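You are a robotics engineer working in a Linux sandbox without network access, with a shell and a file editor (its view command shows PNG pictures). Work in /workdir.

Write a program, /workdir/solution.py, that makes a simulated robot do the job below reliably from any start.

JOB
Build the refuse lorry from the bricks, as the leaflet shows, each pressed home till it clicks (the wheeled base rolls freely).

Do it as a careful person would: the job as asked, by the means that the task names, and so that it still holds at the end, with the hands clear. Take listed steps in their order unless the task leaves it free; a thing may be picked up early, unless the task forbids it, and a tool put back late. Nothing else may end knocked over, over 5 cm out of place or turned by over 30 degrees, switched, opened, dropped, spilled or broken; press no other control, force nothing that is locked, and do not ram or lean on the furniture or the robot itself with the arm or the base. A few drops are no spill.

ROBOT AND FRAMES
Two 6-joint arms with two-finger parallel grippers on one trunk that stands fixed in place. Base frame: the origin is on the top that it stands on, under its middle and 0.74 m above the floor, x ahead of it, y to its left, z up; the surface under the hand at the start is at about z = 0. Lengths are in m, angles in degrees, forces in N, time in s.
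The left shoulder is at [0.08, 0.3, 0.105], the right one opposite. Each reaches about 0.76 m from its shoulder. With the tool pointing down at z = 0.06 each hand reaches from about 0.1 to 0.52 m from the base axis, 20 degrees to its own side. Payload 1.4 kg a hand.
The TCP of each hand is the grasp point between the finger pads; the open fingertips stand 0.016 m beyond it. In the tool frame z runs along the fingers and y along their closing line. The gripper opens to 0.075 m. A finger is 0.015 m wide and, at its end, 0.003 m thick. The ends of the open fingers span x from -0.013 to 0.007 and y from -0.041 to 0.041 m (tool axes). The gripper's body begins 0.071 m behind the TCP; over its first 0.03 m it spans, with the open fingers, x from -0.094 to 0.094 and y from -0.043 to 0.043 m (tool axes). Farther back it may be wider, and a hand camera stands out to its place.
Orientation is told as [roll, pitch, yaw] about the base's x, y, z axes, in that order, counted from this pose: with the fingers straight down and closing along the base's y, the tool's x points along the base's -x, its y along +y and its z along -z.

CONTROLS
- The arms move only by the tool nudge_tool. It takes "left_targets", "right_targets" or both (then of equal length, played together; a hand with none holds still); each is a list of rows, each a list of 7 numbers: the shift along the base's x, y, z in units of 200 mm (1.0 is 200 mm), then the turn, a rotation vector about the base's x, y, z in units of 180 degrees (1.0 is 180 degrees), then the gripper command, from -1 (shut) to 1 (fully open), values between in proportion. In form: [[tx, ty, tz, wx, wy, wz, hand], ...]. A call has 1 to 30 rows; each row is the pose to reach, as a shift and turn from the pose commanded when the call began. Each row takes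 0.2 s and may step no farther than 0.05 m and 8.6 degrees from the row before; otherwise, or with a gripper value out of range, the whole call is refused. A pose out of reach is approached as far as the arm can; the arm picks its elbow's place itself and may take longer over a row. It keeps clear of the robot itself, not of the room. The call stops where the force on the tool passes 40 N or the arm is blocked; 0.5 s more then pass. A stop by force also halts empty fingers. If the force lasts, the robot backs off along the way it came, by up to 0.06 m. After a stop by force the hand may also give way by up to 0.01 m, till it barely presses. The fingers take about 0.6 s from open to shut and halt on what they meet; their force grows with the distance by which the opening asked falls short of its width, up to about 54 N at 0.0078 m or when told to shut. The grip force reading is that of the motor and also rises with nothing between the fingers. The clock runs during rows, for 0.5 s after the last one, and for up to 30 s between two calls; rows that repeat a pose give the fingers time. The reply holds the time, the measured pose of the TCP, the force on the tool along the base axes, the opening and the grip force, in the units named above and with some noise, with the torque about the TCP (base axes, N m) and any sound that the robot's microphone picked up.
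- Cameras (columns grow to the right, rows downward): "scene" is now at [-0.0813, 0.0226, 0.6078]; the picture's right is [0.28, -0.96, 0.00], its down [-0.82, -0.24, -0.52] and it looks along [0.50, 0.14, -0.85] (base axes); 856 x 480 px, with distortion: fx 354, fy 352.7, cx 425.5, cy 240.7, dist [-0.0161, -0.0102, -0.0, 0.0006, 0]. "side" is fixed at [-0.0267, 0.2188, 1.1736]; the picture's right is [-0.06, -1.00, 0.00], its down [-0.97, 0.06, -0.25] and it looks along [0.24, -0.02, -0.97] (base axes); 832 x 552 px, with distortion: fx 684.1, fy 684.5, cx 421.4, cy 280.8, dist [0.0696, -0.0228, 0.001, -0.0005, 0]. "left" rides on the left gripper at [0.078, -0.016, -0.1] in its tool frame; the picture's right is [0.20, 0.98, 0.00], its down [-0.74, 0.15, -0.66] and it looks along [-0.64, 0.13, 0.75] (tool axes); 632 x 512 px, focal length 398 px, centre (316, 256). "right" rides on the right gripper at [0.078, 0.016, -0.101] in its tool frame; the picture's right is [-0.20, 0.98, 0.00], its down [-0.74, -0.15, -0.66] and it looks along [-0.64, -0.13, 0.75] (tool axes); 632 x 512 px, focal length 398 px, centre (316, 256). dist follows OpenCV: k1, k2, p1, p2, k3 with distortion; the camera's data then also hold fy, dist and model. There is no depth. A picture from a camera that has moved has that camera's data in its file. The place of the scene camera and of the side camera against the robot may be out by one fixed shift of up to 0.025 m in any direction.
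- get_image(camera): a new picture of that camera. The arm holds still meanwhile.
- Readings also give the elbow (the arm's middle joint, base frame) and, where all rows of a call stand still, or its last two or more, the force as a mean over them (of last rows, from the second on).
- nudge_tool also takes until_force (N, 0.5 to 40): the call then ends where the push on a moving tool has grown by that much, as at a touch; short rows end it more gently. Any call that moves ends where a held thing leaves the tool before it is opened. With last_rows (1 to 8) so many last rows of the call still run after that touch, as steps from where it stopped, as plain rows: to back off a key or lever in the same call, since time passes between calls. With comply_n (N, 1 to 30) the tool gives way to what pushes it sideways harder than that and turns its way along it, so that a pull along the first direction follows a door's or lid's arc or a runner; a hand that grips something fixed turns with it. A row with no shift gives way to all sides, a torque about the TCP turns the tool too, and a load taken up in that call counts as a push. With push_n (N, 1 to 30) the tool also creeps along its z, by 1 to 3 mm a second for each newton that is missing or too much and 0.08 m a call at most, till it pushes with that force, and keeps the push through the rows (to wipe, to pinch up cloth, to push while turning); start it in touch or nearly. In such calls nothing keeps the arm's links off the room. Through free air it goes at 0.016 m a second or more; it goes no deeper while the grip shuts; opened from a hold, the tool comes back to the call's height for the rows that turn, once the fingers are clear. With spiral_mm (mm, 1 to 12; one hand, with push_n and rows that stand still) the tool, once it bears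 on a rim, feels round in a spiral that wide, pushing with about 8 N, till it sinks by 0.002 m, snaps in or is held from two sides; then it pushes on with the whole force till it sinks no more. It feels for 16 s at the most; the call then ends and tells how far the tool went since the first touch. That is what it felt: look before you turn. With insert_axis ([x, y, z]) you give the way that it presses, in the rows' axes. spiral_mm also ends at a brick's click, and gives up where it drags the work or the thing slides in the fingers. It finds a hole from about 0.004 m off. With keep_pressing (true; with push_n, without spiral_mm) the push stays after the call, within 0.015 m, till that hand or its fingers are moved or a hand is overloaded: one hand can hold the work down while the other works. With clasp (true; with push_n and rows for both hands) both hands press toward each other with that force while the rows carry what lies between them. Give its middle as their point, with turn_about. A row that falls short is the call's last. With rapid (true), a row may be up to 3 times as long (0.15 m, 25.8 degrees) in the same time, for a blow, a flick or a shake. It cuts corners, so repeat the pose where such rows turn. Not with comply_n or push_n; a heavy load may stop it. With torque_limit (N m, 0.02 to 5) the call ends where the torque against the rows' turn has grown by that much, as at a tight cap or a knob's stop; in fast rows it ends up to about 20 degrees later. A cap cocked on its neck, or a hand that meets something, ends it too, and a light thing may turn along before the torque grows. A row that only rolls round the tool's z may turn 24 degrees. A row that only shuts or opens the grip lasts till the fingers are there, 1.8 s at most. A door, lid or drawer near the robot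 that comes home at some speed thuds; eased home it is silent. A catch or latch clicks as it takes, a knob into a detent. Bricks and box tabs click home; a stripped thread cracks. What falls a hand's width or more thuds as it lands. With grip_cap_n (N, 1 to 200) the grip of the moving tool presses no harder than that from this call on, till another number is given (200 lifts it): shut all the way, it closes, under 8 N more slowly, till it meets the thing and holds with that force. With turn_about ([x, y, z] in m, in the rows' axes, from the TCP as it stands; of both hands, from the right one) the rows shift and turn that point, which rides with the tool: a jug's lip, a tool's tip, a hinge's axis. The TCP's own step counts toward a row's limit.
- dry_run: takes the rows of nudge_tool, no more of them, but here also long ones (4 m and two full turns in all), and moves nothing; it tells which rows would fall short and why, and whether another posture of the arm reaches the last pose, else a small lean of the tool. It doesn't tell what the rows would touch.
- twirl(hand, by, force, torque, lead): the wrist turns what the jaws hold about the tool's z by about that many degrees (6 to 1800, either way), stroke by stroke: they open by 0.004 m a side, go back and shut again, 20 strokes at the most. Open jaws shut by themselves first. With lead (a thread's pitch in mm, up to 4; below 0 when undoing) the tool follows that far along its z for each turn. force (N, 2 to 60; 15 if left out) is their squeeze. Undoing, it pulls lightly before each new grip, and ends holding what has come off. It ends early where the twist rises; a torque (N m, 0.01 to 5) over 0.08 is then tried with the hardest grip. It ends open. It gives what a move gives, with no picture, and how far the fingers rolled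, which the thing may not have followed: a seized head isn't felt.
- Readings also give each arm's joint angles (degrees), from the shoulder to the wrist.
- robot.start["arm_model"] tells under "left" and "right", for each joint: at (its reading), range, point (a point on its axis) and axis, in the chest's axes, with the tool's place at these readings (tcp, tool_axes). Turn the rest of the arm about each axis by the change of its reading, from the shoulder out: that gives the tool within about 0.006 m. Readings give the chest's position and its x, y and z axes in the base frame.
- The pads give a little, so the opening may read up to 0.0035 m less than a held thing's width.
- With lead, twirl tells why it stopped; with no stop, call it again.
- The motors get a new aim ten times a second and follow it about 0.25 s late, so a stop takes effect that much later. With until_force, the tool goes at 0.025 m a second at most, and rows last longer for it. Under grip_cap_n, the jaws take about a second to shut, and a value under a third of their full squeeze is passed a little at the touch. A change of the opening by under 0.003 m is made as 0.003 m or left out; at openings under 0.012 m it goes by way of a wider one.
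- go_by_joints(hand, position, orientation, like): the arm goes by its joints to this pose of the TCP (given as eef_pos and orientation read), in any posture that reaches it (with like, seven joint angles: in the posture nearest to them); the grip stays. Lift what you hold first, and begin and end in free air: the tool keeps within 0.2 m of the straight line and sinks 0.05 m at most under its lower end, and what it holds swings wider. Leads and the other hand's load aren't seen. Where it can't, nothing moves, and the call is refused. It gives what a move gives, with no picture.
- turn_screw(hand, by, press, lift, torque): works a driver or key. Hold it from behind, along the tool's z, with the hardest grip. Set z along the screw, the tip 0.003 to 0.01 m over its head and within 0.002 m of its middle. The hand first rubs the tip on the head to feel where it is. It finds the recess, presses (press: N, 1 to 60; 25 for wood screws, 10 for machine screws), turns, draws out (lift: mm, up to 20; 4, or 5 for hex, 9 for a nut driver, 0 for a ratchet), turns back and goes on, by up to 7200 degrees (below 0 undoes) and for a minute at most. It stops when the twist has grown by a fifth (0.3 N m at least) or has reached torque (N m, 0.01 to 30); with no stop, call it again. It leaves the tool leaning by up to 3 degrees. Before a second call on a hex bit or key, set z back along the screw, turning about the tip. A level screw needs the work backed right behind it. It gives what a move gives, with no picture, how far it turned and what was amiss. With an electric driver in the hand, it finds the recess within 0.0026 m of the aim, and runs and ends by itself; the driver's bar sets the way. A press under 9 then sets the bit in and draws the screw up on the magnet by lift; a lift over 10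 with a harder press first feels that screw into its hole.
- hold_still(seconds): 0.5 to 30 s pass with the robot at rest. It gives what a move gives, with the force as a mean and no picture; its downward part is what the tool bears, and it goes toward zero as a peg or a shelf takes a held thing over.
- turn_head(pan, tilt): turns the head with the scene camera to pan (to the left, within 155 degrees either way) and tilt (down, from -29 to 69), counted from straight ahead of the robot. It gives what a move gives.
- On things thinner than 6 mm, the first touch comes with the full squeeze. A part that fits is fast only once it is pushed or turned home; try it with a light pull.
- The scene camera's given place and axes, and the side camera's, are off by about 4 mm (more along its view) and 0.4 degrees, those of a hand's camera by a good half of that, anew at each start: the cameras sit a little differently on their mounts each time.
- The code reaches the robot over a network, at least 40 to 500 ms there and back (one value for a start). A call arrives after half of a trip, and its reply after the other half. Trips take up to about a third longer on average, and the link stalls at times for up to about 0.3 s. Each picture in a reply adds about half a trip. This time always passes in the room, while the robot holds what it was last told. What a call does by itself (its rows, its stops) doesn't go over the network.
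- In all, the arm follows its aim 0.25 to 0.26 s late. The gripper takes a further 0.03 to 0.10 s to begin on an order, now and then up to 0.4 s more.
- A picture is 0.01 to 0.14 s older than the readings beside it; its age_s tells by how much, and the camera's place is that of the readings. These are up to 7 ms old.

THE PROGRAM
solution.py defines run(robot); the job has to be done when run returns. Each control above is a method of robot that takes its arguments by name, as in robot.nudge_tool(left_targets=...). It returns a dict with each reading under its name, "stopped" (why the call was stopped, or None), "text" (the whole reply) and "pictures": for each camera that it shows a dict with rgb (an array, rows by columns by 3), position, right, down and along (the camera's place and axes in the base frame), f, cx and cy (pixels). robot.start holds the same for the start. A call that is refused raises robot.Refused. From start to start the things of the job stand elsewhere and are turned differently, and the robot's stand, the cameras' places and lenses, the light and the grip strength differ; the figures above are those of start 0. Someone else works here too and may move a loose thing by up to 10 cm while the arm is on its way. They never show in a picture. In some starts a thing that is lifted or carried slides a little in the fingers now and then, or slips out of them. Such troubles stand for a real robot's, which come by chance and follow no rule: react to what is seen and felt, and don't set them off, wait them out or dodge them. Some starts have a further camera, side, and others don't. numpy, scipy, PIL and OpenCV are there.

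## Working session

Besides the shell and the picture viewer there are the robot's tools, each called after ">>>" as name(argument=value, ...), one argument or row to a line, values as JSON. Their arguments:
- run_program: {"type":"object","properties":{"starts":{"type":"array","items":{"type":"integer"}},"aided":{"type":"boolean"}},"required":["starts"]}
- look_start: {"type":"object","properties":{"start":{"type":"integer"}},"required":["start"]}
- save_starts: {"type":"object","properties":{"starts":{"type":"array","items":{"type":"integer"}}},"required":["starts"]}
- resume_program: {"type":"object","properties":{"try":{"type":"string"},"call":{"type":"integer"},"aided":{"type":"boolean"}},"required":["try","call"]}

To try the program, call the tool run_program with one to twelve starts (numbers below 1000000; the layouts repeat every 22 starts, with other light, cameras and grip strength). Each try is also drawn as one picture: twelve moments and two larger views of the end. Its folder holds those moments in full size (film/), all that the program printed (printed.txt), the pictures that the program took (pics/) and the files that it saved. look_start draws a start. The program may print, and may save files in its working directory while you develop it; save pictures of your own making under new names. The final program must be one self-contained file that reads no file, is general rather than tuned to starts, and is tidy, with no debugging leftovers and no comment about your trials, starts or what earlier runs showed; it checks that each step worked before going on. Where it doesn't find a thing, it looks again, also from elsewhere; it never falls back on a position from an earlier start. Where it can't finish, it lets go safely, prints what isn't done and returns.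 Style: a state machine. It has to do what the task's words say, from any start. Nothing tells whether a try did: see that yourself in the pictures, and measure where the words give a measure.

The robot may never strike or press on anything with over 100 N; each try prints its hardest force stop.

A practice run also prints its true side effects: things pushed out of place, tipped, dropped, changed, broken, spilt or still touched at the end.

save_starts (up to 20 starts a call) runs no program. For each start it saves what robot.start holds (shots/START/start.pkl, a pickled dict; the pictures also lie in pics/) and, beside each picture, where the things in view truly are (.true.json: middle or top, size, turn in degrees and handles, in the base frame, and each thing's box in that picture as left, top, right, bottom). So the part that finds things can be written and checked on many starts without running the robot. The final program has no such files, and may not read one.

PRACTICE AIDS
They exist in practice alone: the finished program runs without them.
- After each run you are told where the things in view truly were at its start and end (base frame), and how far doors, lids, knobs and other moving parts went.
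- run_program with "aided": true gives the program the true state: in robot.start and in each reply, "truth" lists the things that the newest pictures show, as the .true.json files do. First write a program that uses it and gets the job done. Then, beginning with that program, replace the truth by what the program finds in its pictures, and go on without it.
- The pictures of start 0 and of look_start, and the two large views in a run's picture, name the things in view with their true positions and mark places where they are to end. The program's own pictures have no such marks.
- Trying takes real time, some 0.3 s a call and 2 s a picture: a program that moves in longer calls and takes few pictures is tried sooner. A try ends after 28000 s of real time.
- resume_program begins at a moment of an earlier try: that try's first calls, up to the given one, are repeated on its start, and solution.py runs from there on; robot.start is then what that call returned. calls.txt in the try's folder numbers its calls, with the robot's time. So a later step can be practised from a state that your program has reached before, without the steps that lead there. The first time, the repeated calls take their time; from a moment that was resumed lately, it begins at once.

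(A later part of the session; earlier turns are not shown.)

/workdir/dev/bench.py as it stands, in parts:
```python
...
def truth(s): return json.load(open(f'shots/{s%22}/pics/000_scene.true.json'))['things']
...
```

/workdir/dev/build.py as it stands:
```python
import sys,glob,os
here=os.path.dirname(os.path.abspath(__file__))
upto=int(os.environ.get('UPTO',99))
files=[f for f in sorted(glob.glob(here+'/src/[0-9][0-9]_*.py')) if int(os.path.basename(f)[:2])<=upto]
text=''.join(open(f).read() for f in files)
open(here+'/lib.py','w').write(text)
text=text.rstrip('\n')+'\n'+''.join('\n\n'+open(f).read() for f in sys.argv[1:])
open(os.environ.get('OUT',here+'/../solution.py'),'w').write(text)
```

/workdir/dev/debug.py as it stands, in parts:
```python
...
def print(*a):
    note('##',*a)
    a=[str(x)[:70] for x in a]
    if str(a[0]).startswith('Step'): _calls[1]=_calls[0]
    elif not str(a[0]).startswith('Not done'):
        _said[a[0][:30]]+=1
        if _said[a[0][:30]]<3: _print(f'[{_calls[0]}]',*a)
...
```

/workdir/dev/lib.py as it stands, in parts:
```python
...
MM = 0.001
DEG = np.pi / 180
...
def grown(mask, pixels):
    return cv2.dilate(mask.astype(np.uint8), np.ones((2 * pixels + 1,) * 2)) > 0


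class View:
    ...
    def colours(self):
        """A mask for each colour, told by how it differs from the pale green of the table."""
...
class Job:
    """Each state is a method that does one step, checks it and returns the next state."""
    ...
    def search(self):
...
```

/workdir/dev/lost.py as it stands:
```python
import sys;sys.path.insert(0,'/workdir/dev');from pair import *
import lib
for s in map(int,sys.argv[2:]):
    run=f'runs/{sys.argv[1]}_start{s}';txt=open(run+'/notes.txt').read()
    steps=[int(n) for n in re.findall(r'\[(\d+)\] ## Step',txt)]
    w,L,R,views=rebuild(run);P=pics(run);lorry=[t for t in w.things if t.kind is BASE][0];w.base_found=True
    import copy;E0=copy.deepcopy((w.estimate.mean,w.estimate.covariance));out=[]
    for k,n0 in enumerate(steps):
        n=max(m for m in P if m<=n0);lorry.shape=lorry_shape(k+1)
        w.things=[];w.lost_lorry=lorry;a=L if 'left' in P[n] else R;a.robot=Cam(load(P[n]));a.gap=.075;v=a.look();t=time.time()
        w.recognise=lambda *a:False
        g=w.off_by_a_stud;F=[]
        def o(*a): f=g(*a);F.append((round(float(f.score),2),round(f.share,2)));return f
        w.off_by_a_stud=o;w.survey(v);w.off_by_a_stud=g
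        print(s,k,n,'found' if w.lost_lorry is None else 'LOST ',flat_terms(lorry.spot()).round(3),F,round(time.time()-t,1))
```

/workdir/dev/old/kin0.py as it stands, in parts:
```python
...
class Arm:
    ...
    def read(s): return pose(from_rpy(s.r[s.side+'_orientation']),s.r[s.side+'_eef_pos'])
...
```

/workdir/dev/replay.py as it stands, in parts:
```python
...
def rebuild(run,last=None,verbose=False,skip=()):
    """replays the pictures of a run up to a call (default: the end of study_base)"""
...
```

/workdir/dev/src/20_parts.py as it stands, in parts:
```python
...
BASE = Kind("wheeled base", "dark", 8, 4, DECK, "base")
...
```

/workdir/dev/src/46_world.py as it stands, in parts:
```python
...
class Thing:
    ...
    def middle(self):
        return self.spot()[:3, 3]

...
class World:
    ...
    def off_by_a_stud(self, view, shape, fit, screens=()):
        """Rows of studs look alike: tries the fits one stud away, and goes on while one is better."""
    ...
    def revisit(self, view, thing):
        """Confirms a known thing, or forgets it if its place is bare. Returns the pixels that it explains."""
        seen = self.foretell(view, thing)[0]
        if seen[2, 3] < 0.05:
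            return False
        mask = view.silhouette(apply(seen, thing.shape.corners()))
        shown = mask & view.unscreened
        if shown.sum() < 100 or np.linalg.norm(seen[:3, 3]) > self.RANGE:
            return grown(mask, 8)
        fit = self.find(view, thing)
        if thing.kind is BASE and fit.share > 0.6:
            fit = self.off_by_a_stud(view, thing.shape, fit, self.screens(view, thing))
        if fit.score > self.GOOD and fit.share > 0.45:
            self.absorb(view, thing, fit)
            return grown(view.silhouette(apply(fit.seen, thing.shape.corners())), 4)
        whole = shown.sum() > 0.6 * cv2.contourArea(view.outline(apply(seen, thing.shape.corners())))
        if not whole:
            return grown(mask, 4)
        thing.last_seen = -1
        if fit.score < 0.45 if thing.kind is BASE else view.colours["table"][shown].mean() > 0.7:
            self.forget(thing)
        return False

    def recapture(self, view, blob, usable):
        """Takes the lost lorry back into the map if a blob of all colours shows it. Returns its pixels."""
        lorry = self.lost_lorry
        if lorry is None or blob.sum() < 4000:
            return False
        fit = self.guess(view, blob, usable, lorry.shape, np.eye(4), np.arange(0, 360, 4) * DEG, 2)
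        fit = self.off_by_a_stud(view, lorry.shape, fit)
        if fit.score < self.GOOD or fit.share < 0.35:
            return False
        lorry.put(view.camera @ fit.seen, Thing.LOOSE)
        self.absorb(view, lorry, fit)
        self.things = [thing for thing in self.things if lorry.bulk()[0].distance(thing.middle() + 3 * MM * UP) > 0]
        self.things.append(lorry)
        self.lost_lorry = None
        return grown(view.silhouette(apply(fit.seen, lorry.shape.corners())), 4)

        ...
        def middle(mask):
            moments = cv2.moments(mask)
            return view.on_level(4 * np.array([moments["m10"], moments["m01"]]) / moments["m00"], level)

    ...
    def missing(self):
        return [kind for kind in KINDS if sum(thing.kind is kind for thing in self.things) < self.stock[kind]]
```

```bash
cd /workdir; cat > /tmp/e6.py <<'E'
import sys;sys.path.insert(0,'/workdir/dev');from ed import *
W='46_world.py'
sub(W,'''np.eye(4), np.arange(0, 360, 4) * DEG, 2)
        fit = self.off_by_a_stud(view, lorry.shape, fit)
        if fit.score < self.GOOD or''','''np.eye(4), lorry.anchor[2] + np.arange(-88, 89, 4) * DEG, 2)
        fit = self.off_by_a_stud(view, lorry.shape, fit)
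        if fit.score < self.GOOD - 0.05 or''')
sub(W,'''        if fit.score > self.GOOD and fit.share > 0.45:''','''        if fit.score > self.GOOD - 0.05 * (thing.kind is BASE) and fit.share > 0.45:''')
sub(W,'''        if not whole:
            return grown(mask, 4)
        thing.last_seen = -1
        if fit.score < 0.45 if thing.kind is BASE else view.colours["table"][shown].mean() > 0.7:''','''        if not whole or thing.kind is BASE and fit.score > 0.42:
            return grown(mask, 4)
        thing.last_seen = -1
        if thing.kind is BASE or view.colours["table"][shown].mean() > 0.7:''')
E
python3 /tmp/e6.py && python3 dev/build.py dev/debug.py; cat > dev/searches.py <<'E'
import sys;sys.path.insert(0,'/workdir/dev');from replay import *
import io,contextlib
from multiprocessing import Pool
def one(run):
    s=int(re.search(r'start(\d+)',run)[1]);m=re.search(r'\[(\d+)\] > study_base',open(run+'/notes.txt').read());last=int(m[1]) if m else 150
    b=io.StringIO();t=time.time()
    with contextlib.redirect_stdout(b): w,L,R,views=rebuild(run,last,True)
    Ls=b.getvalue().strip().split('\n');adds=[l for l in Ls if "+ ['" in l];rem=sum(l.split('] - ')[1].count("'")//2 for l in Ls)
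    E=[];bad=[]
    for x in truth(s):
        y=min(w.things,key=lambda y:np.linalg.norm(y.middle()[:2]-x['centre'][:2]));e=np.linalg.norm(y.middle()[:2]-x['centre'][:2])/MM;E.append(e)
        if e>8 or x['name'].split()[0] not in y.kind.name and y.kind is not BASE: bad.append((x['name'],y.kind.name,round(e)))
    return run,last,'last add',adds[-1].split()[0],'removed',rem,[k.name for k in w.missing()],'err',round(float(np.median(E)),1),bad,round(time.time()-t)
if __name__=='__main__':
    for r in Pool(2).imap(one,sorted(sum([glob.glob(f'runs/{a}_start*') for a in sys.argv[1:]],[]))): print(*r,flush=True)
E
OMP_NUM_THREADS=1 python3 dev/searches.py 028 030
```

```text
runs/028_start10 150 last add 74 removed 0 [] err 0.9 [('white one-by-four window frame', 'window frame', 1)] 8
runs/028_start12 60 last add 60 removed 0 [] err 2.0 [('white one-by-four window frame', 'window frame', 1)] 7
runs/028_start2 75 last add 40 removed 0 [] err 2.4 [('white one-by-four window frame', 'window frame', 3)] 8
runs/028_start4 48 last add 48 removed 0 [] err 1.7 [('white one-by-four window frame', 'window frame', 2)] 7
runs/028_start5 30 last add 30 removed 0 [] err 9.2 [('dark grey wheeled base', 'wheeled base', 9), ('green two-by-four brick', 'green 2x4 brick', 9), ('green two-by-four brick', 'green 2x4 brick', 11), ('black two-by-four building plate', 'black plate', 11), ('black two-by-four building plate', 'black plate', 10), ('orange two-by-four brick', 'orange 2x4 brick', 10), ('white two-by-four building plate', 'white plate', 8), ('white two-by-four building plate', 'white plate', 8), ('green two-by-four brick', 'green 2x4 brick', 8), ('green two-by-four sloped brick', 'green sloped brick', 10), ('green two-by-four brick', 'green 2x4 brick', 9), ('orange one-by-four brick',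 'orange 1x4 brick', 8), ('orange one-by-four brick', 'orange 1x4 brick', 10), ('white one-by-four window frame', 'window frame', 9), ('grey two-by-four building tile', 'grey tile', 8)] 6
runs/028_start6 52 last add 52 removed 0 [] err 1.6 [('white one-by-four window frame', 'window frame', 2)] 7
runs/028_start7 57 last add 57 removed 0 [] err 3.4 [('white one-by-four window frame', 'window frame', 5)] 8
runs/028_start9 44 last add 40 removed 0 [] err 1.0 [('white one-by-four window frame', 'window frame', 0)] 7
runs/030_start1 150 last add 35 removed 0 ['white plate'] err 2.1 [('white two-by-four building plate', 'orange 1x4 brick', 117), ('white one-by-four window frame', 'window frame', 2)] 12
runs/030_start10 40 last add 40 removed 0 [] err 1.7 [('white one-by-four window frame', 'window frame', 1)] 7
runs/030_start11 51 last add 46 removed 0 [] err 1.4 [('white one-by-four window frame', 'window frame', 2)] 7
runs/030_start13 47 last add 44 removed 0 [] err 1.4 [('white one-by-four window frame', 'window frame', 3)] 8
runs/030_start14 71 last add 71 removed 0 [] err 1.4 [('white one-by-four window frame', 'window frame', 2)] 8
runs/030_start15 50 last add 43 removed 0 [] err 1.1 [('white one-by-four window frame', 'window frame', 2)] 7
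runs/030_start16 150 last add 42 removed 0 [] err 2.4 [('white one-by-four window frame', 'window frame', 3)] 12
runs/030_start17 88 last add 42 removed 0 [] err 1.6 [('white one-by-four window frame', 'window frame', 2)] 10
runs/030_start2 109 last add 40 removed 0 [] err 2.3 [('white one-by-four window frame', 'window frame', 2)] 10
runs/030_start21 63 last add 63 removed 0 [] err 2.5 [('white one-by-four window frame', 'window frame', 3)] 8
runs/030_start6 70 last add 63 removed 0 [] err 1.8 [('white one-by-four window frame', 'window frame', 2)] 8
runs/030_start9 150 last add 39 removed 0 [] err 1.3 [('white one-by-four window frame', 'window frame', 1)] 12
```

```bash
cd /workdir
echo "
_run=run
def run(robot):
    del LEAFLET[3:]
    _run(robot)" > /tmp/short.py; cat > /tmp/short.py <<'E'
_decide=Job.decide
def decide(self):
    return self.finish if len(self.to_do)<=17 else _decide(self)
Job.decide=decide
E
python3 dev/build.py dev/debug.py /tmp/short.py
```

```text
(no output)
```

>>> run_program(
  starts=[9],
)

```text
start 9: the program ran to its end; ended at 466 s after 273 calls; force stops 0; side effects: none; picture: runs/033_start9/film.png
truly, at the start (base frame, m): dark grey wheeled base middle [0.329, 0.262, 0.018], turned 81.0 degrees; green two-by-four brick middle [0.318, 0.416, 0.012], turned -102.0 degrees; green two-by-four brick middle [0.42, -0.027, 0.012], turned -99.0 degrees; black two-by-four building plate middle [0.47, -0.139, 0.005], turned -14.0 degrees; black two-by-four building plate middle [0.12, -0.053, 0.005], turned 154.0 degrees; orange two-by-four brick middle [0.42, 0.158, 0.012], turned -5.0 degrees; white two-by-four building plate middle [0.218, 0.646, 0.005], turned -152.0 degrees; white two-by-four building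 plate middle [0.445, 0.546, 0.005], turned -179.0 degrees; green two-by-four brick middle [0.369, 0.681, 0.012], turned 104.0 degrees; green two-by-four brick middle [0.24, 0.519, 0.012], turned -40.0 degrees; green two-by-four sloped brick middle [0.265, -0.027, 0.012], turned -60.0 degrees; green two-by-four brick middle [0.413, 0.091, 0.012], turned 43.0 degrees; orange one-by-four brick middle [0.425, 0.469, 0.012], turned -150.0 degrees; orange one-by-four brick middle [0.232, 0.286, 0.012], turned 129.0 degrees; white one-by-four window frame middle [0.213, 0.362, 0.021], turned -43.0 degrees; grey two-by-four building tile middle [0.45, 0.345, 0.003], turned -138.0 degrees
truly, at the end (base frame, m): dark grey wheeled base middle [0.348, 0.206, 0.018], turned 72.0 degrees; green two-by-four brick middle [0.363, 0.201, 0.044], turned -108.0 degrees; green two-by-four brick middle [0.42, -0.027, 0.012], turned -99.0 degrees; black two-by-four building plate middle [0.47, -0.139, 0.005], turned -14.0 degrees; black two-by-four building plate middle [0.363, 0.252, 0.038], turned -18.0 degrees; orange two-by-four brick middle [0.25, 0.062, 0.012], turned 39.0 degrees; white two-by-four building plate middle [0.218, 0.646, 0.005], turned -152.0 degrees; white two-by-four building plate middle [0.445, 0.546, 0.005], turned -179.0 degrees; green two-by-four brick middle [0.369, 0.681, 0.012], turned 104.0 degrees; green two-by-four brick middle [0.24, 0.519, 0.012], turned -40.0 degrees; green two-by-four sloped brick middle [0.265, -0.027, 0.012], turned -60.0 degrees; green two-by-four brick middle [0.333, 0.211, 0.044], turned 72.0 degrees; orange one-by-four brick middle [0.425, 0.469, 0.012], turned -150.0 degrees; orange one-by-four brick middle [0.232, 0.286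, 0.012], turned 129.0 degrees; white one-by-four window frame middle [0.213, 0.362, 0.021], turned -43.0 degrees; grey two-by-four building tile middle [0.45, 0.345, 0.003], turned -138.0 degrees
[198] reach: the black plate is not where it was
placed 3 cpu 28
```

```bash
cd /workdir; awk '{n=substr($1,2)+0} n>=95' runs/033_start9/notes.txt | grep -v "> \(decide\|descend\|grip\|align\|lower\)\|poised\|trimmed\|Not done" | sed 's/np.float64//g' | cut -c1-135 | tail -75
```

```text
[140]   align [ 0.74  0.14 -0.06] h 3.0 [ 0.4 -0. ] (0.86, 0.85, 0.91) [0.0, -0.0]
[142]     flick [ 0.17  0.   -0.  ] [0.38 0.   0.06] [0.65 1.16 1.  ]
[142]   align [-1.    0.16 -0.07] h 3.2 [0.1 0. ] (0.88, 0.84, 0.91) [0.0, 0.0]
[144]     flick [-0.23  0.   -0.  ] [-0.21 -0.02 -0.03] [0.97 1.16 1.  ]
[144]   align [ 0.29  0.16 -0.06] h 3.0 [ 0.4 -0. ] (0.87, 0.83, 0.91) [0.0, -0.0]
[144] > press 21
[146]   touch [-0.1  0.1  3.2 -0.4 -0.   0.1] [-1.  -0.3  3.7] [-0.0, 0.0] [ 0.01 -0.84  0.12 -0.18 -0.01  0.02]
[147]   lean 20 False [-0.9  0.1 18.3] [ 0.1   0.38  0.19 -0.46 -0.01 -0.1 ]
[148]   lean 28 False [-2.4  0.  24.1] [-0.07  0.9   0.42 -0.82  0.08 -0.03]
[149]   lean 35 False [-1.2 -0.2 28.8] [-0.    1.25  0.79 -0.95  0.07  0.  ]
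[151]   hard [-0.1  0.1  0.1 -0.9 -0.   0.1] False (0.89, 0.83, 0.79)
[154]   came along
[155] > release 22
[157] > inspect 22
[159]   inspect 0.89 [0.92, 0.36, 0.36] 327 True
[159] ## Step 2: the green 2x4 brick is home.
[159] > reach 22 left green 2x4 brick [ 0.32  0.42 77.8 ] tilt 0 w 0.064 to None
[164] down [ 2.  -0.2 -0.4 -0.1  0.1 -0.2] [0.3 0.5 1.2]
[167] held 0.0624 0.82 [-0.1 -0.3 -1.  -0.   0.1 -0. ]
[167] > bring 22
[169]   over [ 0.84  0.59 -1.17  0.42  0.28 -0.17] (0.88, 0.87, 0.91)
[171]   over [-0.05  0.39 -0.57  0.12  0.11 -0.19] (0.88, 0.87, 0.91)
[174]   align [ 2.24 -0.15  0.1 ] h 5.5 [1.3 0.1] (0.87, 0.87, 0.77) [-0.01, 0.0]
[176]     flick [ 0.51 -0.    0.  ] [ 0.6  -0.02 -0.  ] [0.57 1.16 1.  ]
[176]   align [-0.3  -0.13  0.11] h 5.9 [0.8 0.1] (0.87, 0.88, 0.76) [-0.0, 0.0]
[178]     flick [-0.07 -0.    0.  ] [-0.06 -0.03 -0.  ] [0.98 1.16 1.  ]
[178]   align [ 0.17 -0.13  0.09] h 5.9 [0.9 0.1] (0.88, 0.87, 0.76) [-0.0, 0.0]
[178] > press 24
[180]   touch [-0.1  0.2  3.3 -0.5  0.1  0. ] [-2.3  1.2  2.5] [-0.01, 0.0] [ 0.05 -0.87  0.19 -0.17 -0.    0.  ]
[181]   lean 20 False [-1.   0.2 17.9] [-0.24  0.29  0.19 -0.48  0.11  0.14]
[182]   lean 28 False [-1.1  0.1 25.9] [-0.26  0.91  0.26 -0.77  0.09  0.06]
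[183]   lean 35 False [-0.7  0.7 30.5] [-0.24  1.47  0.62 -0.9   0.08  0.14]
[185]   hard [-0.1  0.1  0.2 -0.9  0.1  0.1] False (0.86, 0.86, 0.61)
[189]   came along
[190] > release 24
[192] > inspect 24
[194]   inspect 0.88 [0.84, 0.27, 0.23] 252 True
[194] ## Step 2: the green 2x4 brick is home.
[194] > reach 25 right black plate [  0.12  -0.05 154.47] tilt 24 w 0.032 to [  0.15  -0.09 -82.04]
[198] ## reach: the black plate is not where it was
[198]
[198] > recover 25
[201] > search 25
[204] > reach 25 right black plate [  0.12  -0.05 154.42] tilt 40 w 0.032 to [ 0.18 -0.   99.03]
[214] down [ 1.1  0.7 -0.5 -0.3  0.   0.3] [ 1.9 -2.5  8.2]
[217] held 0.0305 0.72 [ 2.  -0.4  1.3  0.1 -0.5  0. ]
[217] > put_down 26
[221] put [-0.7  0.   0.1 -0.  -0.   0. ] [-0.7 -1.   4.6]
[224] > reach 26 left black plate [ 0.17 -0.   99.01] tilt 0 w 0.064 to None
[233] down [-1.3 -1.5  0.8  0.2 -0.3  0.2] [-0.5  0.4  6.1]
[236] held 0.0627 0.68 [ 0.1  0.2  1.1 -0.2  0.  -0.1]
[236] > bring 26
[244]   over [-0.16 -0.42  0.54 -0.24  0.16  0.5 ] (0.86, 0.74, 0.9)
[247]   align [ 0.29 -3.53 -0.19] h 5.1 [0.2 1. ] (0.85, 0.76, 0.76) [-0.07, 0.01]
[249]   align [-0.79 -0.48 -0.18] h 5.7 [0.2 0. ] (0.86, 0.69, 0.63) [-0.03, 0.01]
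[251]     flick [-0.18 -0.15 -0.  ] [-0.24 -0.06 -0.03] [0.91 1.25 1.  ]
[251]   align [ 0.37 -0.16 -0.15] h 5.8 [0.5 0. ] (0.86, 0.71, 0.63) [-0.05, 0.01]
[253]     flick [ 0.08 -0.   -0.  ] [-0.03  0.01 -0.01] [0.77 1.25 1.  ]
[253]   align [ 0.36 -0.16 -0.16] h 5.8 [0.5 0. ] (0.86, 0.7, 0.64) [-0.03, 0.01]
[255]     flick [ 0.08 -0.   -0.  ] [ 0.   -0.    0.02] [0.97 1.25 1.  ]
[255]   align [ 0.35 -0.14 -0.16] h 5.8 [0.6 0.1] (0.86, 0.7, 0.64) [-0.03, 0.01]
[257]     flick [ 0.08 -0.   -0.  ] [ 0.04 -0.    0.02] [1.01 1.25 1.  ]
[257]   align [ 0.22 -0.11 -0.15] h 5.8 [0.5 0.1] (0.86, 0.71, 0.63) [-0.03, 0.01]
[257] > press 28
[259]   touch [-0.4 -0.2  2.6 -1.  -0.6  0.1] [-2.4 -0.7  2.6] [-0.03, 0.01] [ 0.06 -0.67  0.08 -0.08 -0.16 -0.08]
[260]   lean 20 False [-0.3  1.5 17.9] [-0.05  0.34  0.3  -0.45  0.47  0.03]
[261]   lean 28 False [-0.1  0.3 24.1] [-0.05  0.79  0.54 -0.55  0.53  0.04]
[262]   lean 35 False [-0.7  0.7 29.6] [-0.01  1.42  0.75 -0.78  1.01  0.09]
[264]   hard [-0.4 -0.3  0.1 -1.3  0.1 -0.1] False (0.85, 0.65, 0.56)
[267]   came along
[268] > release 28
[270] > inspect 28
[272]   inspect 0.83 [0.77, 0.23, 0.21] 266 True
[272] ## Step 3: the black plate is home.
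[272] > finish 28
```

```bash
cd /workdir; sed -i 's/^def note(\*a): _print(f.\[{_calls\[0\]}\].,\*a,file=_log,flush=True)/def note(*a): a and _print(f"[{_calls[0]}]",*[tuple(map(float,x)) if isinstance(x,(tuple,list)) and x and isinstance(x[0],float) else x for x in a],file=_log,flush=True)/' dev/debug.py; grep -n "def note" dev/debug.py; python3 dev/build.py dev/debug.py; cp solution.py dev/solution_034.py; python3 -c "import ast;ast.parse(open('solution.py').read())"
```

```text
6:def note(*a): a and _print(f"[{_calls[0]}]",*[tuple(map(float,x)) if isinstance(x,(tuple,list)) and x and isinstance(x[0],float) else x for x in a],file=_log,flush=True)
```

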